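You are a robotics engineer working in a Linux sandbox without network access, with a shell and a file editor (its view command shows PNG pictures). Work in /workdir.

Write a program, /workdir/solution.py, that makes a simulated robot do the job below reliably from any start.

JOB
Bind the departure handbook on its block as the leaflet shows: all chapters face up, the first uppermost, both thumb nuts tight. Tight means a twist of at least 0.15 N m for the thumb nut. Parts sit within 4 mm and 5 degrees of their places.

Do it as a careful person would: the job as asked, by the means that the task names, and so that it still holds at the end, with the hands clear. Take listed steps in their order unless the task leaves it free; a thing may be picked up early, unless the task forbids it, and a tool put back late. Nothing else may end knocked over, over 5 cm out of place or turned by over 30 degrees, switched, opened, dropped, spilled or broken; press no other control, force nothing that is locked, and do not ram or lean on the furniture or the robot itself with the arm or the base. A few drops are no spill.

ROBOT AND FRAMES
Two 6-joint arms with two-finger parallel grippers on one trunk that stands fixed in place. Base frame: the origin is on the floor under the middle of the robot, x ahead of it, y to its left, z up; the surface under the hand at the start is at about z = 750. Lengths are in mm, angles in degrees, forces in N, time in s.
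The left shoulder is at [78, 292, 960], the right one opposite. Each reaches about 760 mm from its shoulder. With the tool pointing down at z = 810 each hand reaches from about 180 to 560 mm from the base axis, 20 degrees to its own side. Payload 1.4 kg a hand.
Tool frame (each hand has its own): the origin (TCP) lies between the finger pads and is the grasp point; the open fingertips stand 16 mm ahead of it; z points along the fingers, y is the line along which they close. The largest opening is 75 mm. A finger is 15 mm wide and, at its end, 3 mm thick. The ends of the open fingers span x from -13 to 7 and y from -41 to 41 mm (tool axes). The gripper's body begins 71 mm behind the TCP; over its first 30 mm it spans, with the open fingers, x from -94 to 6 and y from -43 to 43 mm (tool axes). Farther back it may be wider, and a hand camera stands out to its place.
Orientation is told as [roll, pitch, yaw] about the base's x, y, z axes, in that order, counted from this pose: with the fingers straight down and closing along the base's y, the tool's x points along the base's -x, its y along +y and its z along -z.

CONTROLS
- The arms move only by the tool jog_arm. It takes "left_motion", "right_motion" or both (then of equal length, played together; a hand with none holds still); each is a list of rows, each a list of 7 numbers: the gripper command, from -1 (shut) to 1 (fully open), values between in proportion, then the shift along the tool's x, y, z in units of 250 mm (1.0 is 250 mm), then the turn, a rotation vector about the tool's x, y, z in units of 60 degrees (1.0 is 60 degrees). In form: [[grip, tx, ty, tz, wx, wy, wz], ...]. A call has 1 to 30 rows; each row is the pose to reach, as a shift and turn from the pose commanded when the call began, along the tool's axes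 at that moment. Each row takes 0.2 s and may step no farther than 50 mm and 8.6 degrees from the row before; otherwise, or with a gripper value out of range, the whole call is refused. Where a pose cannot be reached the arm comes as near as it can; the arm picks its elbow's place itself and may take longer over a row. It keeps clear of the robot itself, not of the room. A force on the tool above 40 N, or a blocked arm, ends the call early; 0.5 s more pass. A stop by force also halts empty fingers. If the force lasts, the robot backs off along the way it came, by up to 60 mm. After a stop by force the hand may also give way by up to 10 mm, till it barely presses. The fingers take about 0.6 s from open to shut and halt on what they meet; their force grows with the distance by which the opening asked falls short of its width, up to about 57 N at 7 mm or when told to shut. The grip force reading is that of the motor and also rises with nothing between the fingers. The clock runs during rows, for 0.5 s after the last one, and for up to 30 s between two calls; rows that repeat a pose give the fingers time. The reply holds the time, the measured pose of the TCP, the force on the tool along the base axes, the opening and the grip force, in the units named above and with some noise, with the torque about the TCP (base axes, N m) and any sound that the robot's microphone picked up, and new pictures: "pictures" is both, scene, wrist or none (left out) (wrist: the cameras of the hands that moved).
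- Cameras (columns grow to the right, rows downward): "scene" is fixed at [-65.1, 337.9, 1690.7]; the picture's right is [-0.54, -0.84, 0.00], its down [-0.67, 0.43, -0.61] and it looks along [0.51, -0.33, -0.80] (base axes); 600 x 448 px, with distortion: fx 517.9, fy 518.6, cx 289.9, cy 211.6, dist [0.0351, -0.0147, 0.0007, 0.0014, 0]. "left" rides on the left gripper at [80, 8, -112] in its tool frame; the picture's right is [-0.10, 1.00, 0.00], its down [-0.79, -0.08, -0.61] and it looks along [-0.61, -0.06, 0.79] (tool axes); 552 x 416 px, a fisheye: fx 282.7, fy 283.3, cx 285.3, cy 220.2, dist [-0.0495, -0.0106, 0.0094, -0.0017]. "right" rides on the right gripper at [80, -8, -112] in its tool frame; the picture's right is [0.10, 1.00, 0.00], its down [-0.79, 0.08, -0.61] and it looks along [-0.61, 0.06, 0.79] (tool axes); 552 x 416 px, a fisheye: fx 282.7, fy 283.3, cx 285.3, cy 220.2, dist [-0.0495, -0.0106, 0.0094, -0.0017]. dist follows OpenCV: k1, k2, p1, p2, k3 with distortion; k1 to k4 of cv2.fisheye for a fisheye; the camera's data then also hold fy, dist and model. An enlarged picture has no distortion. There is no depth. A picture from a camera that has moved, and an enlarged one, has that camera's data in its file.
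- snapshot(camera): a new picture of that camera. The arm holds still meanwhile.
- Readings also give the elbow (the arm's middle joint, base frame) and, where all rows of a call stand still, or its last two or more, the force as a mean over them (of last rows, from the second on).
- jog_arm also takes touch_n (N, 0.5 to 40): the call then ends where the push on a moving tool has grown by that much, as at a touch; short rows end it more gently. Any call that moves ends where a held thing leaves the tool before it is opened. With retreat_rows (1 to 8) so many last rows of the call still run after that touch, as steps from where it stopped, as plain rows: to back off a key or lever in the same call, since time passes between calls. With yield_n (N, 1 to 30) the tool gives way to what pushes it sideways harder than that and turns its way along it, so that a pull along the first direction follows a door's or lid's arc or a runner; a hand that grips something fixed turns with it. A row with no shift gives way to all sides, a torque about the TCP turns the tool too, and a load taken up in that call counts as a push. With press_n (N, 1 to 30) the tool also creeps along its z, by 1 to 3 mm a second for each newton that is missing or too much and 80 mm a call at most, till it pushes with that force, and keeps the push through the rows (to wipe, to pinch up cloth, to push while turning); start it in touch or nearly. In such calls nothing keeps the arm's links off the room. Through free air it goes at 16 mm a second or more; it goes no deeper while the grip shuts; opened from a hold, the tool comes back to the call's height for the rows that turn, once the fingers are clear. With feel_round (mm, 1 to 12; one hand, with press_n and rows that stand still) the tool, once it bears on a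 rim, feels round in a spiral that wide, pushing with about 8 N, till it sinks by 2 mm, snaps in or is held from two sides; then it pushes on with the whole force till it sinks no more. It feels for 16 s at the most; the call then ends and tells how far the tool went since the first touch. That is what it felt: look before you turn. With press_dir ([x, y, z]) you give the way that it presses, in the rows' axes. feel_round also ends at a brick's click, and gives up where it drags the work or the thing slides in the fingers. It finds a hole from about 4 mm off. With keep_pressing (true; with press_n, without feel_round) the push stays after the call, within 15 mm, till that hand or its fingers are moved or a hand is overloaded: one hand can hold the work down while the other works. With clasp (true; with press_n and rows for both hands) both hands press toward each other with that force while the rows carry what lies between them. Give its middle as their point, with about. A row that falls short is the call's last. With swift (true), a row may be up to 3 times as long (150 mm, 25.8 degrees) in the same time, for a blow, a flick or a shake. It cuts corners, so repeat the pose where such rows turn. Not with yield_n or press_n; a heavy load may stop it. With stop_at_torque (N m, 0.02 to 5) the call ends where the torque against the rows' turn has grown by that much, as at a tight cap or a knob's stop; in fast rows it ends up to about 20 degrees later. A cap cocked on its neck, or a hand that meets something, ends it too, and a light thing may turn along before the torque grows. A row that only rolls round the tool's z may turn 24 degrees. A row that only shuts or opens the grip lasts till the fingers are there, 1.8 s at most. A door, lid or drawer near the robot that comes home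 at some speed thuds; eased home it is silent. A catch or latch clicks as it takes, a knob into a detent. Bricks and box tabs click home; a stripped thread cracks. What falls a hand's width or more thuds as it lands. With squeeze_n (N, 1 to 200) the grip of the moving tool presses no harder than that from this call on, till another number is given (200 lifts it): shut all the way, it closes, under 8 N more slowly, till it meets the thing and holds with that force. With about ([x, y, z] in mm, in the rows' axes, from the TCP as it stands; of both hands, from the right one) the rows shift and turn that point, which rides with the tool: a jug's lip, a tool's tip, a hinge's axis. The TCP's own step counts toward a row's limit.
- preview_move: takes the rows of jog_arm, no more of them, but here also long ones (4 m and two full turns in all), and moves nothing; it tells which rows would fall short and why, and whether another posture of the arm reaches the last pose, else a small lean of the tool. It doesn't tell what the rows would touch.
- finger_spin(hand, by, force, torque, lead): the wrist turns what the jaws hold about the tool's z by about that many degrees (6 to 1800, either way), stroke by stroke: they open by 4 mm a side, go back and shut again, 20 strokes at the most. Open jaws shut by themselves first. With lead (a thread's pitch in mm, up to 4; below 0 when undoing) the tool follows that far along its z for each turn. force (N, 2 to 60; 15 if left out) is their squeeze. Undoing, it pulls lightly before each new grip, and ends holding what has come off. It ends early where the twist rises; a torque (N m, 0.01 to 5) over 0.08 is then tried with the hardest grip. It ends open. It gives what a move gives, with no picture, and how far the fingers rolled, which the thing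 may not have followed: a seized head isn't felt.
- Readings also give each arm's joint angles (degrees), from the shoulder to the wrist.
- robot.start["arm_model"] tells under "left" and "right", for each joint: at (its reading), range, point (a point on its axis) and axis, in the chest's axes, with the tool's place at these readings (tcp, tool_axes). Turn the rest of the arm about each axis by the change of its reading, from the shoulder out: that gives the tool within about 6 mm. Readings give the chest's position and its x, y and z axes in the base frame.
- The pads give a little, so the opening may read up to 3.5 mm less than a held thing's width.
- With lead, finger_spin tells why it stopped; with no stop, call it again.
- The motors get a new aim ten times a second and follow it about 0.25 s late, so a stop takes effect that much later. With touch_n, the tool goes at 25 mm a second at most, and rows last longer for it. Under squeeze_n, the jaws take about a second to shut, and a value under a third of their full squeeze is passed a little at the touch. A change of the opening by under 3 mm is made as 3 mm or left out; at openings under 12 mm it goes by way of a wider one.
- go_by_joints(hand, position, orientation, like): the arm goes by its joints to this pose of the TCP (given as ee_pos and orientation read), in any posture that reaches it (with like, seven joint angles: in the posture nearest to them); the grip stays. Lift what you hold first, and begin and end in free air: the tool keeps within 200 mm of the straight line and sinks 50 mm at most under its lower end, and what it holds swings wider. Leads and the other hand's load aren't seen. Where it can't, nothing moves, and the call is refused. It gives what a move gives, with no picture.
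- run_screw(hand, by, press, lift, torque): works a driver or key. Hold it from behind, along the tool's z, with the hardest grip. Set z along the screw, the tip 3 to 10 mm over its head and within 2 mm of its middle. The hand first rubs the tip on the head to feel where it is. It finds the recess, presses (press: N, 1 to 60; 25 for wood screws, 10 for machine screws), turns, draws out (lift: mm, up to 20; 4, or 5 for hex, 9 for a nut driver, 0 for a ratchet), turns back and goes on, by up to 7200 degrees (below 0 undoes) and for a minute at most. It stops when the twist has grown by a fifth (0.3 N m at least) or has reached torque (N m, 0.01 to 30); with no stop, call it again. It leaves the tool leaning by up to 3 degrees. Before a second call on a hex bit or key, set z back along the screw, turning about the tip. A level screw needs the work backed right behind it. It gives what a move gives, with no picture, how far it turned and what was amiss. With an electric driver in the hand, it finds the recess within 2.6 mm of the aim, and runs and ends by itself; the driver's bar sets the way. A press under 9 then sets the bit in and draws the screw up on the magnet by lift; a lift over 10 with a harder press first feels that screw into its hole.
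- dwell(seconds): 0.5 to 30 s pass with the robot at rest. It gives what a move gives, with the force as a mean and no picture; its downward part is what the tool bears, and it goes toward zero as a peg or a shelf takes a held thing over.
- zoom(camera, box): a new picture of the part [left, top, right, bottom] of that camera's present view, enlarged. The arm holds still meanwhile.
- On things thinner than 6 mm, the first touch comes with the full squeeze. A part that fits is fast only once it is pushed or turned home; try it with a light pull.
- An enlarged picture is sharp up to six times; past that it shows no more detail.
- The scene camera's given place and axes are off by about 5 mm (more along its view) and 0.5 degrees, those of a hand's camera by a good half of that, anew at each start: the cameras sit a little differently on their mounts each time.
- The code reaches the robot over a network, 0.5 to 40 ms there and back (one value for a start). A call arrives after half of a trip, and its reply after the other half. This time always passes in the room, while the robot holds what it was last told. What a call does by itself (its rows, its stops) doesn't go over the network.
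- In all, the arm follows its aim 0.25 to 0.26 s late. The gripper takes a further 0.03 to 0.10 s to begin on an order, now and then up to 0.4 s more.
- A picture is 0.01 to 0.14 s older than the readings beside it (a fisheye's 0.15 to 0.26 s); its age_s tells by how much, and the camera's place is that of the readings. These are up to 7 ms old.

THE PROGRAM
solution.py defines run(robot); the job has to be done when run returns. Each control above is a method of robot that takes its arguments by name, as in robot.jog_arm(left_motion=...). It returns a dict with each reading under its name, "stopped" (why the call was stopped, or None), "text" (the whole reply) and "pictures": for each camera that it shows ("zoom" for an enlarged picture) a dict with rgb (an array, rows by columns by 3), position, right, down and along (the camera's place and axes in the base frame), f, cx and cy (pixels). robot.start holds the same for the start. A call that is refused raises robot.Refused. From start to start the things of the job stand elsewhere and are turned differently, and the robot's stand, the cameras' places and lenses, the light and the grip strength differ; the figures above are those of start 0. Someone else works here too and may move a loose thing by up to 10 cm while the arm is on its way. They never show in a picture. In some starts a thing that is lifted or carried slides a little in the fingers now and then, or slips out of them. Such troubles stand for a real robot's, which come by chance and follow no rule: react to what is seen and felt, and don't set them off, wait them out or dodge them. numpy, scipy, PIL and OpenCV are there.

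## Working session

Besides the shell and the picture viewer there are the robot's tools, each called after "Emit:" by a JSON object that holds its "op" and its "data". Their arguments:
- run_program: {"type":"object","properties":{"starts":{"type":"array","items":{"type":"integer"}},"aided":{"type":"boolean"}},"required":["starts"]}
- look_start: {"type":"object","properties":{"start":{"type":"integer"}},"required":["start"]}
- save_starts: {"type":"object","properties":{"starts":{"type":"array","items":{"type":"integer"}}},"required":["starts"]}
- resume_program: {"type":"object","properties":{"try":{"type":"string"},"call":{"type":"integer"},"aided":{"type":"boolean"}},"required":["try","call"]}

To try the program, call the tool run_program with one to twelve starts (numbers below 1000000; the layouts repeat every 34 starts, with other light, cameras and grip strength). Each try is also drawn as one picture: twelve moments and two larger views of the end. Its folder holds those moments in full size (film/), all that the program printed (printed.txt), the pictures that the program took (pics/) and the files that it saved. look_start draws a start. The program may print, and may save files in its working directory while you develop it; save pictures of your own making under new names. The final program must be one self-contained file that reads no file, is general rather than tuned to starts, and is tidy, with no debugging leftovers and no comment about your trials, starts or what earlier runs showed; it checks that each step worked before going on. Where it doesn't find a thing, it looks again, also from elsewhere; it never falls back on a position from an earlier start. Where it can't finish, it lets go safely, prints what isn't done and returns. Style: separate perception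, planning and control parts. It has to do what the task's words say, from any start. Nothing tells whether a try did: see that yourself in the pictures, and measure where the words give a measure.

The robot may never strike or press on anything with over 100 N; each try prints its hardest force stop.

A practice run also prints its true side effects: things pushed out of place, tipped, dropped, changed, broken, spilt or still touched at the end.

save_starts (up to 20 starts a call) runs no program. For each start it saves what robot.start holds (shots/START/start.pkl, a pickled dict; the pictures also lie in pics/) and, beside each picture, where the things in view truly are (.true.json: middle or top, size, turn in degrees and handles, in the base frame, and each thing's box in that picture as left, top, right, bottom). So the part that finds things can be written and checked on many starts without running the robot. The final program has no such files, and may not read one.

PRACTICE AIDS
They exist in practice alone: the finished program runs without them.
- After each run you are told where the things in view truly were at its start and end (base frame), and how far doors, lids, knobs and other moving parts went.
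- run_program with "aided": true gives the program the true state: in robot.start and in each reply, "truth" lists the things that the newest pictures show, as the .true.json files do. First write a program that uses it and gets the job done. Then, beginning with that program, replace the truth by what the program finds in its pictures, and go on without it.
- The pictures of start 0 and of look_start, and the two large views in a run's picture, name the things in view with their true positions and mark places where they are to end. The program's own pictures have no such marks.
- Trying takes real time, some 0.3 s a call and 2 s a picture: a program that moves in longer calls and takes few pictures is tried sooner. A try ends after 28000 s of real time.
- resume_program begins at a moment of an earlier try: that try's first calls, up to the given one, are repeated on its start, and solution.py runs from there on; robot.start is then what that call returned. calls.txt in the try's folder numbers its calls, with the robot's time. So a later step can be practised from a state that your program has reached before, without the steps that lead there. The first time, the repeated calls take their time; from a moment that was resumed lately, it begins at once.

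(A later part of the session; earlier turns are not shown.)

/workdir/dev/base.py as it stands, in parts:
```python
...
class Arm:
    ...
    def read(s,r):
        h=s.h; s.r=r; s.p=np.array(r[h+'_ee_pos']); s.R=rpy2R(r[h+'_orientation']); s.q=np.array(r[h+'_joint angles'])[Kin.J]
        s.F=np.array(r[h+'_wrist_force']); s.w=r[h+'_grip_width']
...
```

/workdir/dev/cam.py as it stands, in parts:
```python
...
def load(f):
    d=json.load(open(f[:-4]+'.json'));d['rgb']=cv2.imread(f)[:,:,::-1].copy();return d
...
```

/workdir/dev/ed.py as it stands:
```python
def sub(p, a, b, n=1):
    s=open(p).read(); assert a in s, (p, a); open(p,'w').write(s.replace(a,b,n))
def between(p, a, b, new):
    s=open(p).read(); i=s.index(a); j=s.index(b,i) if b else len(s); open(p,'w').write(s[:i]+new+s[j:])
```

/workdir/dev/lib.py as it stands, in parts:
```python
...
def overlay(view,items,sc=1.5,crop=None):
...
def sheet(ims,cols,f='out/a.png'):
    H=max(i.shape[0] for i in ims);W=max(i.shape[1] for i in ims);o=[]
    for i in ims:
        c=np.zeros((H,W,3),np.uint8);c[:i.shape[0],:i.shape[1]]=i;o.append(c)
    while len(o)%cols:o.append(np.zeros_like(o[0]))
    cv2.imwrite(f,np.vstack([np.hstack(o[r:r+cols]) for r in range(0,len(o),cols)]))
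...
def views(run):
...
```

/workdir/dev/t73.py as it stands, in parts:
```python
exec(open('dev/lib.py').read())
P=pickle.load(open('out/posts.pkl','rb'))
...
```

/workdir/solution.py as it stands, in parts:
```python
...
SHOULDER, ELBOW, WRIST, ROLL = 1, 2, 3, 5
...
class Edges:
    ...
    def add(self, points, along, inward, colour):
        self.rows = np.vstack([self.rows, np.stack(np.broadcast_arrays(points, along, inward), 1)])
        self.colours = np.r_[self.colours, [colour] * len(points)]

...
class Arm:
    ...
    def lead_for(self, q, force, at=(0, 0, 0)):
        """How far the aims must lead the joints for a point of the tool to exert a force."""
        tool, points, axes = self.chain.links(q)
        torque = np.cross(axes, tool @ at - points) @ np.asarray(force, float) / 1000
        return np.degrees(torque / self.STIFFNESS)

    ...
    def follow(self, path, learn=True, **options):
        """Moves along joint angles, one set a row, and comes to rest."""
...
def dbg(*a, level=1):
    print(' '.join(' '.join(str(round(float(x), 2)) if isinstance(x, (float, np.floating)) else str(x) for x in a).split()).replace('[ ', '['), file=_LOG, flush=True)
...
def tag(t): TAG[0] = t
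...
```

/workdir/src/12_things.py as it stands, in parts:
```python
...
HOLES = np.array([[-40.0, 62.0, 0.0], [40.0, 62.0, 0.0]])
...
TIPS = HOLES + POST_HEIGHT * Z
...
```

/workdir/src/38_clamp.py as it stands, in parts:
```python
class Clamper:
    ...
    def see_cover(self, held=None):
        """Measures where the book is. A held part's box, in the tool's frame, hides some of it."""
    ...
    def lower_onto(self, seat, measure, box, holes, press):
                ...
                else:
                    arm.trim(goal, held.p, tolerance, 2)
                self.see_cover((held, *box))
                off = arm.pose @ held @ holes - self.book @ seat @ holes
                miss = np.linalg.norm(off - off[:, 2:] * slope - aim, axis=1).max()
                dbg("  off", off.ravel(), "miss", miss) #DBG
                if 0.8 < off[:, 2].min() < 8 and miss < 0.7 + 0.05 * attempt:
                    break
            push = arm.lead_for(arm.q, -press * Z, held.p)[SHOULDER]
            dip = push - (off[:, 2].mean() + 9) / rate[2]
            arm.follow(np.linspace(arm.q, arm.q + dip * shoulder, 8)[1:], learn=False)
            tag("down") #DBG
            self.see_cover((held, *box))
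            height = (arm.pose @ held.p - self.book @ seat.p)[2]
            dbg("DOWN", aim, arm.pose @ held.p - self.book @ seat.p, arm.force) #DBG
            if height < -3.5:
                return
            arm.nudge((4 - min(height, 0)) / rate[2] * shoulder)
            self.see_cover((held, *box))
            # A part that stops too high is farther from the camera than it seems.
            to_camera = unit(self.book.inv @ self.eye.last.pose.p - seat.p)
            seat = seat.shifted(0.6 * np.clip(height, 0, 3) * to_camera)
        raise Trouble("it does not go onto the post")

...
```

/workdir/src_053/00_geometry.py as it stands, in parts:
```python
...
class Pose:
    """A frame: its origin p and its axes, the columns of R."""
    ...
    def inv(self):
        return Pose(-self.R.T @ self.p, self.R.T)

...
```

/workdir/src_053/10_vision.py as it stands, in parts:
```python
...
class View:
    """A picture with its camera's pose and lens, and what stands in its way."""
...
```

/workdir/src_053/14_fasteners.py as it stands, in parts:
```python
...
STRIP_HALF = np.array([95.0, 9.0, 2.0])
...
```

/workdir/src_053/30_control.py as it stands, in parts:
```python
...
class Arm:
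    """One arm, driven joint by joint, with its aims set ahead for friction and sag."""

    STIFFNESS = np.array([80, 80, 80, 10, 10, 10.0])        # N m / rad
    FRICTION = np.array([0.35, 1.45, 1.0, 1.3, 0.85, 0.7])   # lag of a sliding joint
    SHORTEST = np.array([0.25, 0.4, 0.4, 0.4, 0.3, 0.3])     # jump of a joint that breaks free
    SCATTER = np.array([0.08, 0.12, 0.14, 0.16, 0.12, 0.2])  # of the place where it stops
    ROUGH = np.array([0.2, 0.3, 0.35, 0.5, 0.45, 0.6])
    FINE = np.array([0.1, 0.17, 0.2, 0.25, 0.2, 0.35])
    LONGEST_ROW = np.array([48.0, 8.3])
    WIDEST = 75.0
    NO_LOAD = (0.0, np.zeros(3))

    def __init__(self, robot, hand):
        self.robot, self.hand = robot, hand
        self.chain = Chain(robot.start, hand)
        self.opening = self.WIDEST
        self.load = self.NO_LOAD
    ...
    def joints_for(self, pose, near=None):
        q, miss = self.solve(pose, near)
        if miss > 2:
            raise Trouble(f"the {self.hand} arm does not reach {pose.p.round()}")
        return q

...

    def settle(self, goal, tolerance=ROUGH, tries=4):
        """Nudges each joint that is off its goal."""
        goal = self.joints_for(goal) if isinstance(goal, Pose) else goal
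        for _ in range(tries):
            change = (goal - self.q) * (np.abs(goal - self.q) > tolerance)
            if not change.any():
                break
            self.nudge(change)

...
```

```bash
cd /workdir; grep -A400 "===== put on the clamping" runs/053_start271/log.txt | sed '/===== screw/,$d' | grep "DOWN\|TROUBLE\|lies\|posts" | cut -c1-130; echo; for f in runs/04[5-9]_*/log.txt runs/05[03]_*/log.txt; do n=$(sed -n '/===== put on the clamping/,/===== screw/p' $f | grep -c DOWN); echo -n "$(echo $f | cut -d/ -f2 | sed 's/_start/:/') "; sed -n '/===== put on the clamping/,/===== screw/p' $f | grep DOWN | sed -E 's/DOWN \[[^]]*\] \[([^]]*)\].*/\1/' | awk '{printf "%s ", $3}'; echo; done | awk 'NF>2' ; echo;  for f in runs/04[5-9]_*/log.txt runs/05[03]_*/log.txt; do sed -n '/===== put on the clamping/,/===== screw/p' $f | grep DOWN | sed -E 's/DOWN \[[^]]*\] \[([^]]*)\].*/\1/' | awk '{printf "%s\n", $3}'; done | sort -n | tr '\n' ' '; sed -n '/===== put on the clamping/,/===== screw/p' runs/053_start262/log.txt | grep "DOWN\|arrive" | cut -c1-100
```

```text
posts [1.3 0.7 -29.5] [-0. -0. 0.4] 1.12 [-1.61 1.75 -0.01]
DOWN [0. 0. 0.] [-0.99 0.39 -1.59] [-7.2 1.8 3.8]
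DOWN [0. 0. 0.] [-0.48 0.05 -3.46] [-10.7 3.3 1. ]
DOWN [-1.2 0. 0. ] [-1.42 0.3 -0.36] [-4.8 2. 1.4]
DOWN [1.2 0. 0. ] [0.48 0.33 -3.44] [-7.8 2.7 3. ]
DOWN [0. 1.2 0. ] [-0.21 0.99 -1.02] [-2.7 0.8 4.1]
DOWN [0. -1.2 0. ] [-0.06 -0.74 -3.22] [-2.8 1.6 3.4]
DOWN [1.7 1.7 0. ] [2.28 2.84 -0.28] [-8.3 3.2 2.8]
DOWN [-1.7 -1.7 0. ] [-2.13 -1.97 -0.53] [-9.5 3.5 2.2]
DOWN [1.7 -1.7 0. ] [1.11 -1.24 0.11] [-2. 1.4 4.4]
DOWN [-1.7 1.7 0. ] [-1.47 2.22 0.26] [-3.6 1.5 3.3]
TROUBLE it does not go onto the post
strip lies [0. 1.3 -0.1] [-0. -0. -0.1] 0.21
posts [1.4 0.7 -29.5] [0. 0. 0.4] 1.16 [-1.29 1.73 -0.01]
DOWN [0. 0. 0.] [-0.86 0.23 -3.24] [-8.2 2. 1.4]
DOWN [0. 0. 0.] [-0.42 -0.19 -3.19] [-7.6 2.6 2.2]
DOWN [-1.2 0. 0. ] [-0.95 -0.45 -3.75] [-10.2 2.8 0.1]
strip lies [0. 0.4 0.2] [-0. -0.1 -0.5] 0.96

046:101 -2.17 -2.71 0.5 -10.22 
046:120 0.71 0.65 -7.94 
046:151 -1.06 -7.01 
048:154 2.58 -2.9 -5.04 
049:135 0.35 0.22 0. -0.91 -6.18 
049:172 -0.04 0.09 0.06 -0.54 -0.05 -0.22 0.17 0.11 -0.48 -0.83 0.03 0.3 0.3 -0.01 0.72 -0.14 -0.47 -1.39 -1.68 -2.87 -0.63 0.4 -0.18 -0.29 0.16 0.03 -0.23 -0.09 0.22 
049:173 -0.52 -9.08 
049:180 -0.12 -0.36 -0.1 1.73 0.34 -9.04 
049:188 -3.13 1.2 0.37 -3.45 -0.1 -4.39 
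049:201 -2.49 -3.65 
053:248 -1.65 -2.16 -5.88 
053:262 0.9 1.53 -0.19 -7.21 
053:271 -1.59 -3.46 -0.36 -3.44 -1.02 -3.22 -0.28 -0.53 0.11 0.26 -3.24 -3.19 -3.75 

-10.22 -9.6 -9.08 -9.04 -9.03 -8.89 -8.78 -8.29 -8.04 -7.95 -7.94 -7.89 -7.84 -7.81 -7.79 -7.73 -7.72 -7.68 -7.56 -7.36 -7.29 -7.25 -7.21 -7.01 -6.89 -6.82 -6.82 -6.74 -6.69 -6.61 -6.56 -6.54 -6.54 -6.41 -6.31 -6.29 -6.27 -6.25 -6.18 -5.88 -5.77 -5.7 -5.6 -5.42 -5.23 -5.1 -5.04 -4.96 -4.91 -4.74 -4.39 -3.84 -3.76 -3.75 -3.72 -3.66 -3.65 -3.57 -3.46 -3.45 -3.44 -3.24 -3.22 -3.19 -3.13 -2.9 -2.87 -2.71 -2.49 -2.17 -2.16 -1.68 -1.65 -1.59 -1.39 -1.06 -1.02 -0.91 -0.83 -0.63 -0.54 -0.53 -0.52 -0.48 -0.47 -0.36 -0.36 -0.29 -0.28 -0.23 -0.22 -0.19 -0.18 -0.14 -0.12 -0.1 -0.1 -0.09 -0.05 -0.04 -0.01 0. 0.03 0.03 0.06 0.09 0.11 0.11 0.16 0.17 0.22 0.22 0.26 0.3 0.3 0.34 0.35 0.37 0.4 0.5 0.65 0.71 0.72 0.9 1.2 1.53 1.73 2.58 arrive cover [472.4 115.6 841.1] [0.4 -3.6 4.8] 0.9
arrive cover [469.5 115.2 842.3] [0. 0. 4.8] 0.9
arrive cover [462.5 116.5 841.2] [-1.1 -0.2 4.5] 0.78
DOWN [0. 0. 0.] [0.75 0.45 0.9 ] [-1.9 0.4 4.3]
DOWN [0. 0. 0.] [-0.2 -0.96 1.53] [-7.5 2.8 4. ]
DOWN [-1.2 0. 0. ] [-1.13 -1.57 -0.19] [-4.3 -0.5 2.8]
DOWN [1.2 0. 0. ] [-1.39 -2.38 -7.21] [-5.4 2.2 2.7]
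arrive cover [463.3 118.4 843. ] [-0.5 -0. 4.7] 0.83
arrive cover [463.2 118.6 842.4] [0.2 -0. 4.8] 0.92
```

```bash
cd /workdir; cat > dev/t76.py <<'E'
exec(open('dev/lib.py').read())
ims=[]
for f in sorted(glob.glob('runs/04[689]_*/views.pkl')+glob.glob('runs/05[03]_*/views.pkl')):
    D=pickle.load(open(f,'rb'));held=None;reg=None;out=[];cov=None
    for d in D:
        cam=Pose(d['p'],d['R']);n={a:Pose(*b) for a,b in d['notes'].items() if isinstance(b,tuple) and len(b)==2 and np.shape(b[1])==(3,3)}
        if d['tag']=='nut': break
        if d['tag'] not in('arrive','down'): continue
        if d['model'] is not None and 'S' in n: cov=n['S']
        if d['model'] is None and 'book' in n: reg=cov.inv@n['book']
        elif d['model'] is None and 'S' in n: held=cam.inv@n['S']@Pose(-STRIP_HALF*Z)
        elif d['tag']=='down' and 'S' in n and held is not None:
            h=(cov@reg).inv@cam@held@(HOLES*X)-TIPS;held=None
            out.append(h[:,2].round(1).tolist())
            if -4<h[:,2].mean()<-2 and d['rgb'].shape[0]>10:
                v=View.__new__(View);v.rgb=d['rgb'].astype(np.float32);v.pose=cam;v.focal=d['focal'];v.centre=d['centre'];v.model=d['model'];v.dist=d['dist'];v.solids=[]
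                im=np.hstack([overlay(v,[],5,(cov@reg@TIPS[k:k+1],(200,200))) for k in (0,1)])
                cv2.putText(im,f"{f.split('/')[1][9:]} {out[-1]}",(5,18),0,0.6,(0,255,255),2);ims.append(im)
    print(f.split('/')[1],[o for o in out if min(o)<-2])
    del D
sheet(ims,4)
E
python3 dev/t76.py | cut -c1-200
```

```text
046_start101 [[-1.6, -2.6], [-2.3, -3.6], [-9.0, -10.8]]
046_start104 [[-7.0, -9.2]]
046_start109 [[-6.3, -9.0]]
046_start120 [[-7.3, -7.7]]
046_start133 [[-7.0, -9.0]]
046_start147 [[-4.8, -6.4]]
046_start151 [[-0.2, -2.5], [-5.6, -8.4]]
046_start157 [[-7.8, -9.7]]
046_start72 [[-2.6, -4.4]]
046_start73 [[-4.5, -6.6]]
046_start84 [[-6.6, -9.0]]
046_start98 [[-4.1, -6.2]]
048_start140 [[-6.5, -8.4]]
048_start141 [[-5.0, -7.4]]
048_start142 [[-5.7, -6.9]]
048_start145 [[-5.4, -8.2]]
048_start150 [[-4.4, -6.6]]
048_start154 [[-0.6, -3.0], [-2.8, -5.6]]
048_start155 [[-5.7, -7.8]]
048_start160 []
048_start162 [[-6.6, -9.5]]
048_start167 [[-5.8, -8.0]]
048_start168 [[-6.5, -9.1]]
048_start169 [[-4.3, -5.6]]
049_start135 [[-5.4, -6.6]]
049_start160 [[-5.8, -7.1]]
049_start170 [[-5.1, -7.4]]
049_start171 [[-5.1, -7.6]]
049_start172 [[-1.8, -4.4]]
049_start173 [[-7.3, -10.6]]
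049_start177 [[-4.9, -7.4]]
049_start178 [[-6.4, -8.9]]
049_start180 [[-6.7, -8.9]]
049_start181 [[-6.8, -8.6]]
049_start188 [[-2.1, -3.8], [-2.0, -4.6], [-2.5, -4.7]]
049_start201 [[-2.3, -3.3], [-3.0, -4.2]]
050_start135 [[-4.5, -6.9]]
050_start172 [[-5.1, -7.6]]
050_start180 [[-5.7, -9.3]]
050_start188 [[-3.0, -4.4]]
050_start206 [[-7.2, -10.1]]
050_start210 [[-5.5, -7.7]]
050_start220 [[-3.2, -5.3]]
050_start222 [[-4.7, -7.9]]
050_start225 [[-2.9, -4.7]]
050_start235 [[-5.8, -7.2]]
050_start236 [[-3.7, -5.8]]
050_start237 [[-8.2, -9.6]]
053_start240 [[-6.1, -9.0]]
053_start241 [[-6.2, -8.2]]
053_start245 [[-3.9, -6.4]]
053_start246 [[-5.3, -7.7]]
053_start248 [[-1.3, -2.6], [-1.5, -2.8], [-4.6, -6.4]]
053_start253 [[-3.9, -6.2]]
053_start256 [[-7.7, -10.4]]
053_start259 [[-3.0, -5.0]]
053_start262 [[-5.7, -6.9]]
053_start266 [[-8.0, -11.2]]
053_start270 [[-6.5, -9.0]]
053_start271 [[-3.1, -3.8], [-2.9, -3.7], [-2.8, -4.1], [-2.7, -4.3], [-2.6, -4.3], [-2.6, -4.2]]
```

View /workdir/out/a.png

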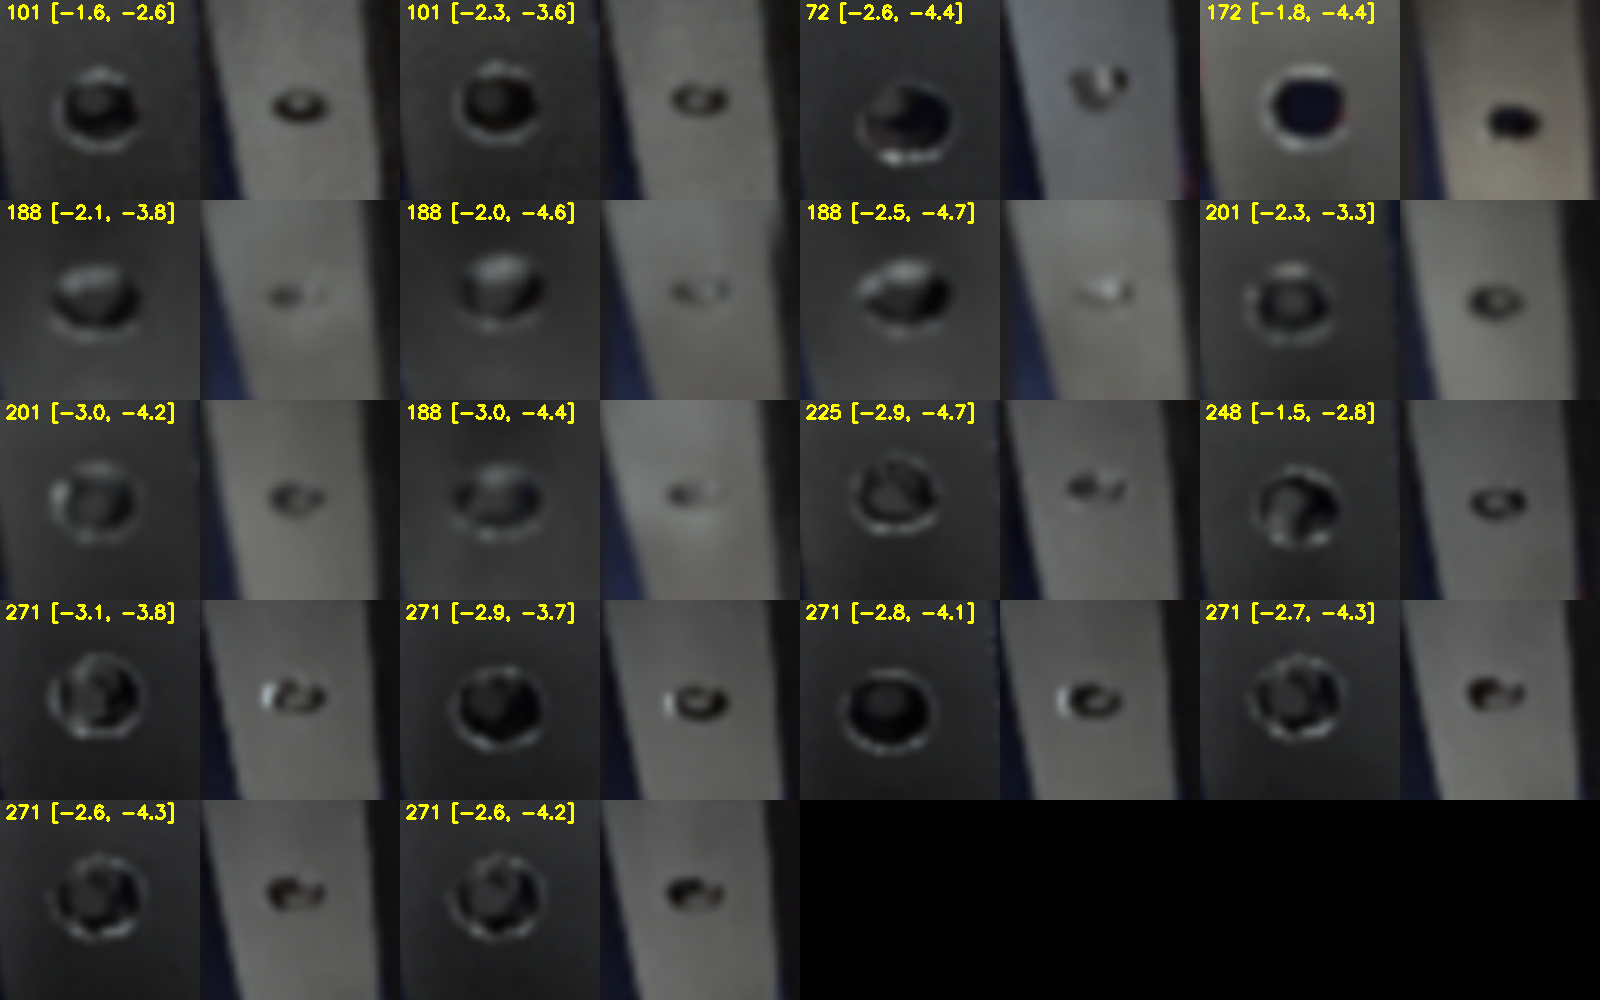

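```bash
cd /workdir; python3 - <<'E'
exec(open('dev/ed.py').read())
between('src/38_clamp.py','            push = arm.lead_for(arm.q, -press * Z, held.p)[SHOULDER]','            if height < -3.5:','''            push = arm.lead_for(arm.q, -press * Z, held.p)
            on_tips = arm.q + push - off[:, 2].mean() / rate[2]
            for depth in (9, 14):    # the deeper dip is for a part that has only begun to go on
                dip = (on_tips - depth / rate[2] - arm.q) * shoulder
                arm.follow(np.linspace(arm.q, arm.q + dip, 8)[1:], learn=False)
                tag("down") #DBG
                self.see_cover((held, *box))
                height = (arm.pose @ held.p - self.book @ seat.p)[2]
                dbg("DOWN", aim, arm.pose @ held.p - self.book @ seat.p, arm.force, depth) #DBG
                if not -3.5 <= height < -1.5:
                    break
''')
sub('src/38_clamp.py','''            push = arm.lead_for(arm.q, -press * Z, held.p)
            on_tips = arm.q + push - off[:, 2].mean() / rate[2]
''','''            pressing = arm.q + arm.lead_for(arm.q, -press * Z, held.p)
''')
sub('src/38_clamp.py','''(on_tips - depth / rate[2] - arm.q) * shoulder''','''(pressing - arm.q - (off[:, 2].mean() + depth) / rate[2]) * shoulder''')
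E
./build.sh final; cp -r src src_054; awk 'length>100' solution.py; grep -n "DBG\|dbg\|note(\|tag(\|BORE\|HEAD\|QUICK" solution.py; python3 -m pyflakes solution.py 2>&1 | head; python3 -m pycodestyle --max-line-length=100 solution.py 2>&1 | head; python3 - <<'E'
import re,ast
s=open('/workdir/solution.py').read()
print('4 newlines',[s[:m.start()].count('\n') for m in re.finditer(r'\n\n\n\n',s)])
t=ast.parse(s)
names=set()
for n in ast.walk(t):
    if isinstance(n,(ast.FunctionDef,ast.ClassDef)):names.add(n.name)
    if isinstance(n,ast.Name) and isinstance(n.ctx,ast.Store):names.add(n.id)
    if isinstance(n,ast.Attribute) and isinstance(n.ctx,ast.Store):names.add(n.attr)
    if isinstance(n,ast.alias):names.add((n.asname or n.name).split('.')[0])
print([n for n in names if len(re.findall(r'\b'+n+r'\b',s))<2])
E
sed -n 1,40p solution.py; grep -n "#" solution.py | cut -c1-130
```

```text
2057 solution.py
        """Turns the gripped nut as far as the wrist goes and swings back. Returns the turns made."""
python3.13: No module named pyflakes
python3.13: No module named pycodestyle
4 newlines []
['__matmul__', 'FINE']
"""Binds the departure handbook: chapters, front cover, clamping strip and two thumb nuts.

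Lengths are in mm and angles in degrees. The arms' readings are several degrees off, so each
hand measures its work with a camera and moves by the difference that it sees.
"""
import collections
import contextlib
import copy
import itertools
from functools import partial

import cv2
import numpy as np
from scipy.optimize import linear_sum_assignment
from scipy.spatial import ConvexHull
from scipy.spatial.transform import Rotation

# ======================================================================================
# Geometry
# ======================================================================================

X, Y, Z = np.eye(3)


def unit(v):
    v = np.asarray(v, float)
    return v / (np.linalg.norm(v, axis=-1, keepdims=True) + 1e-12)


def turn(*vector):
    """The rotation matrix of a rotation vector."""
    return cv2.Rodrigues(np.radians(np.array(vector, float)))[0]


def turn_of(matrix):
    """The rotation vector of a rotation matrix."""
    return np.degrees(Rotation.from_matrix(matrix).as_rotvec())


def angle_between(a, b):
18:# ======================================================================================
19:# Geometry
20:# ======================================================================================
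154:# ======================================================================================
155:# Perception: pictures, colours, and models fitted to edges
156:# ======================================================================================
158:# Hue, its tolerance, and the least and most saturation, in log-opponent colour.
425:# ======================================================================================
426:# Perception: the things of the job
427:# ======================================================================================
431:# The sheets in the leaflet's order, from the bottom up, with the place of the tab along the
432:# fore-edge. A sheet's frame lies in its middle: x runs up the page, y to the spine and z out of
433:# its face.
451:PAGE_CORNER = (29.0, 51.0)    # where the white page meets the coloured header and spine band
453:# The book's frame lies in the middle of the back cover's upper face, with a sheet's axes.
458:# The sorter's frame lies in the middle of the standing sheets' upper edges, with x along them.
561:    if len(stances) > 1:    # a lone sheet's edge matches anywhere along itself
683:# The outline of a finger as its camera sees it, from its inner face (tool axes).
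751:    if eye[1] > HALF_WIDTH:    # from there, its spine blurs with those of the chapters
774:# The board's frame lies in the middle of its top, the strip's in its middle; x runs along them.
779:GLARE = 0.13    # bright steel seems to reach that far beyond its edges
782:THREAD, PITCH = 5.0, 0.8    # a nut's way down its post, in all and for each turn
783:SNUG, TIGHT, HOME = 0.08, 0.15, 0.38    # twists on a nut, N m
900:# ======================================================================================
901:# Planning
902:# ======================================================================================
904:SIDEWAYS = np.array([40, 50, 100, -60, 70, 85.0])    # the right arm's posture with a level sheet
999:WELL_BENT = 40.0    # an elbow that is straighter follows its aim badly
1178:# ======================================================================================
1179:# Control
1180:# ======================================================================================
1193:    STIFFNESS = np.array([80, 80, 80, 10, 10, 10.0])        # N m / rad
1194:    FRICTION = np.array([0.35, 1.45, 1.0, 1.3, 0.85, 0.7])   # lag of a sliding joint
1195:    SHORTEST = np.array([0.25, 0.4, 0.4, 0.4, 0.3, 0.3])     # jump of a joint that breaks free
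1196:    SCATTER = np.array([0.08, 0.12, 0.14, 0.16, 0.12, 0.2])  # of the place where it stops
1479:        self.stances = {}     # how the waiting sheets stand in the sorter
1480:        self.tops = [None]    # the sheets that may lie uppermost on the book
1663:    # Where to look for loose parts, from the book's middle, and where to aim, from a post.
1667:    LIGHT_GRIP, HARD_GRIP = 22, 200    # N
1673:        self.begun = set()    # posts that a nut has been brought to
1674:        self.frictions = [0.09]    # N m that the wrist reads when it turns freely
1763:            for depth in (9, 14):    # the deeper dip is for a part that has only begun to go on
1774:            # A part that stops too high is farther from the camera than it seems.
1792:    # ---- the clamping strip ----
1838:    # ---- the thumb nuts ----
1985:        except Slipped:    # the fingers may work their way off a nut that does not follow them
2005:# ======================================================================================
2006:# The job
2007:# ======================================================================================
```

```bash
cd /workdir; grep -n "FINE\|ROUGH\|\.settle(" src/*.py; python3 - <<'E'
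exec(open('dev/ed.py').read())
between('src/30_control.py','    STIFFNESS = ','    LONGEST_ROW','''    STIFFNESS = np.array([80, 80, 80, 10, 10, 10.0])         # N m / rad
    FRICTION = np.array([0.35, 1.45, 1.0, 1.3, 0.85, 0.7])   # lag of a sliding joint
    SHORTEST = np.array([0.25, 0.4, 0.4, 0.4, 0.3, 0.3])     # jump of a joint that breaks free
    SCATTER = np.array([0.08, 0.12, 0.14, 0.16, 0.12, 0.2])  # of the place where it stops
    SETTLED = np.array([0.2, 0.3, 0.35, 0.5, 0.45, 0.6])     # near enough to a joint's goal
''')
sub('src/30_control.py','def settle(self, goal, tolerance=ROUGH, tries=4):','def settle(self, pose, tries):')
sub('src/30_control.py','goal = self.joints_for(goal) if isinstance(goal, Pose) else goal\n        for _ in range(tries):','goal = self.joints_for(pose)\n        for _ in range(tries):')
sub('src/30_control.py','(np.abs(goal - self.q) > tolerance)','(np.abs(goal - self.q) > self.SETTLED)')
sub('src/38_clamp.py','Turns the gripped nut as far as the wrist goes and swings back. Returns the turns made.','Turns the held nut as far as the wrist goes and swings back. Returns the turns made.')
E
./build.sh; rm -r src_054; cp -r src src_054; python3 -c "
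print([(s,s%34) for s in (271,272,273,276,277,281,283,285,288,291,302,304)])"
```

```text
src/30_control.py:20:    ROUGH = np.array([0.2, 0.3, 0.35, 0.5, 0.45, 0.6])
src/30_control.py:21:    FINE = np.array([0.1, 0.17, 0.2, 0.25, 0.2, 0.35])
src/30_control.py:216:    def settle(self, goal, tolerance=ROUGH, tries=4):
src/34_stack.py:123:        arm.settle(above, tries=2)
2160 solution.py
[(271, 33), (272, 0), (273, 1), (276, 4), (277, 5), (281, 9), (283, 11), (285, 13), (288, 16), (291, 19), (302, 30), (304, 32)]
```

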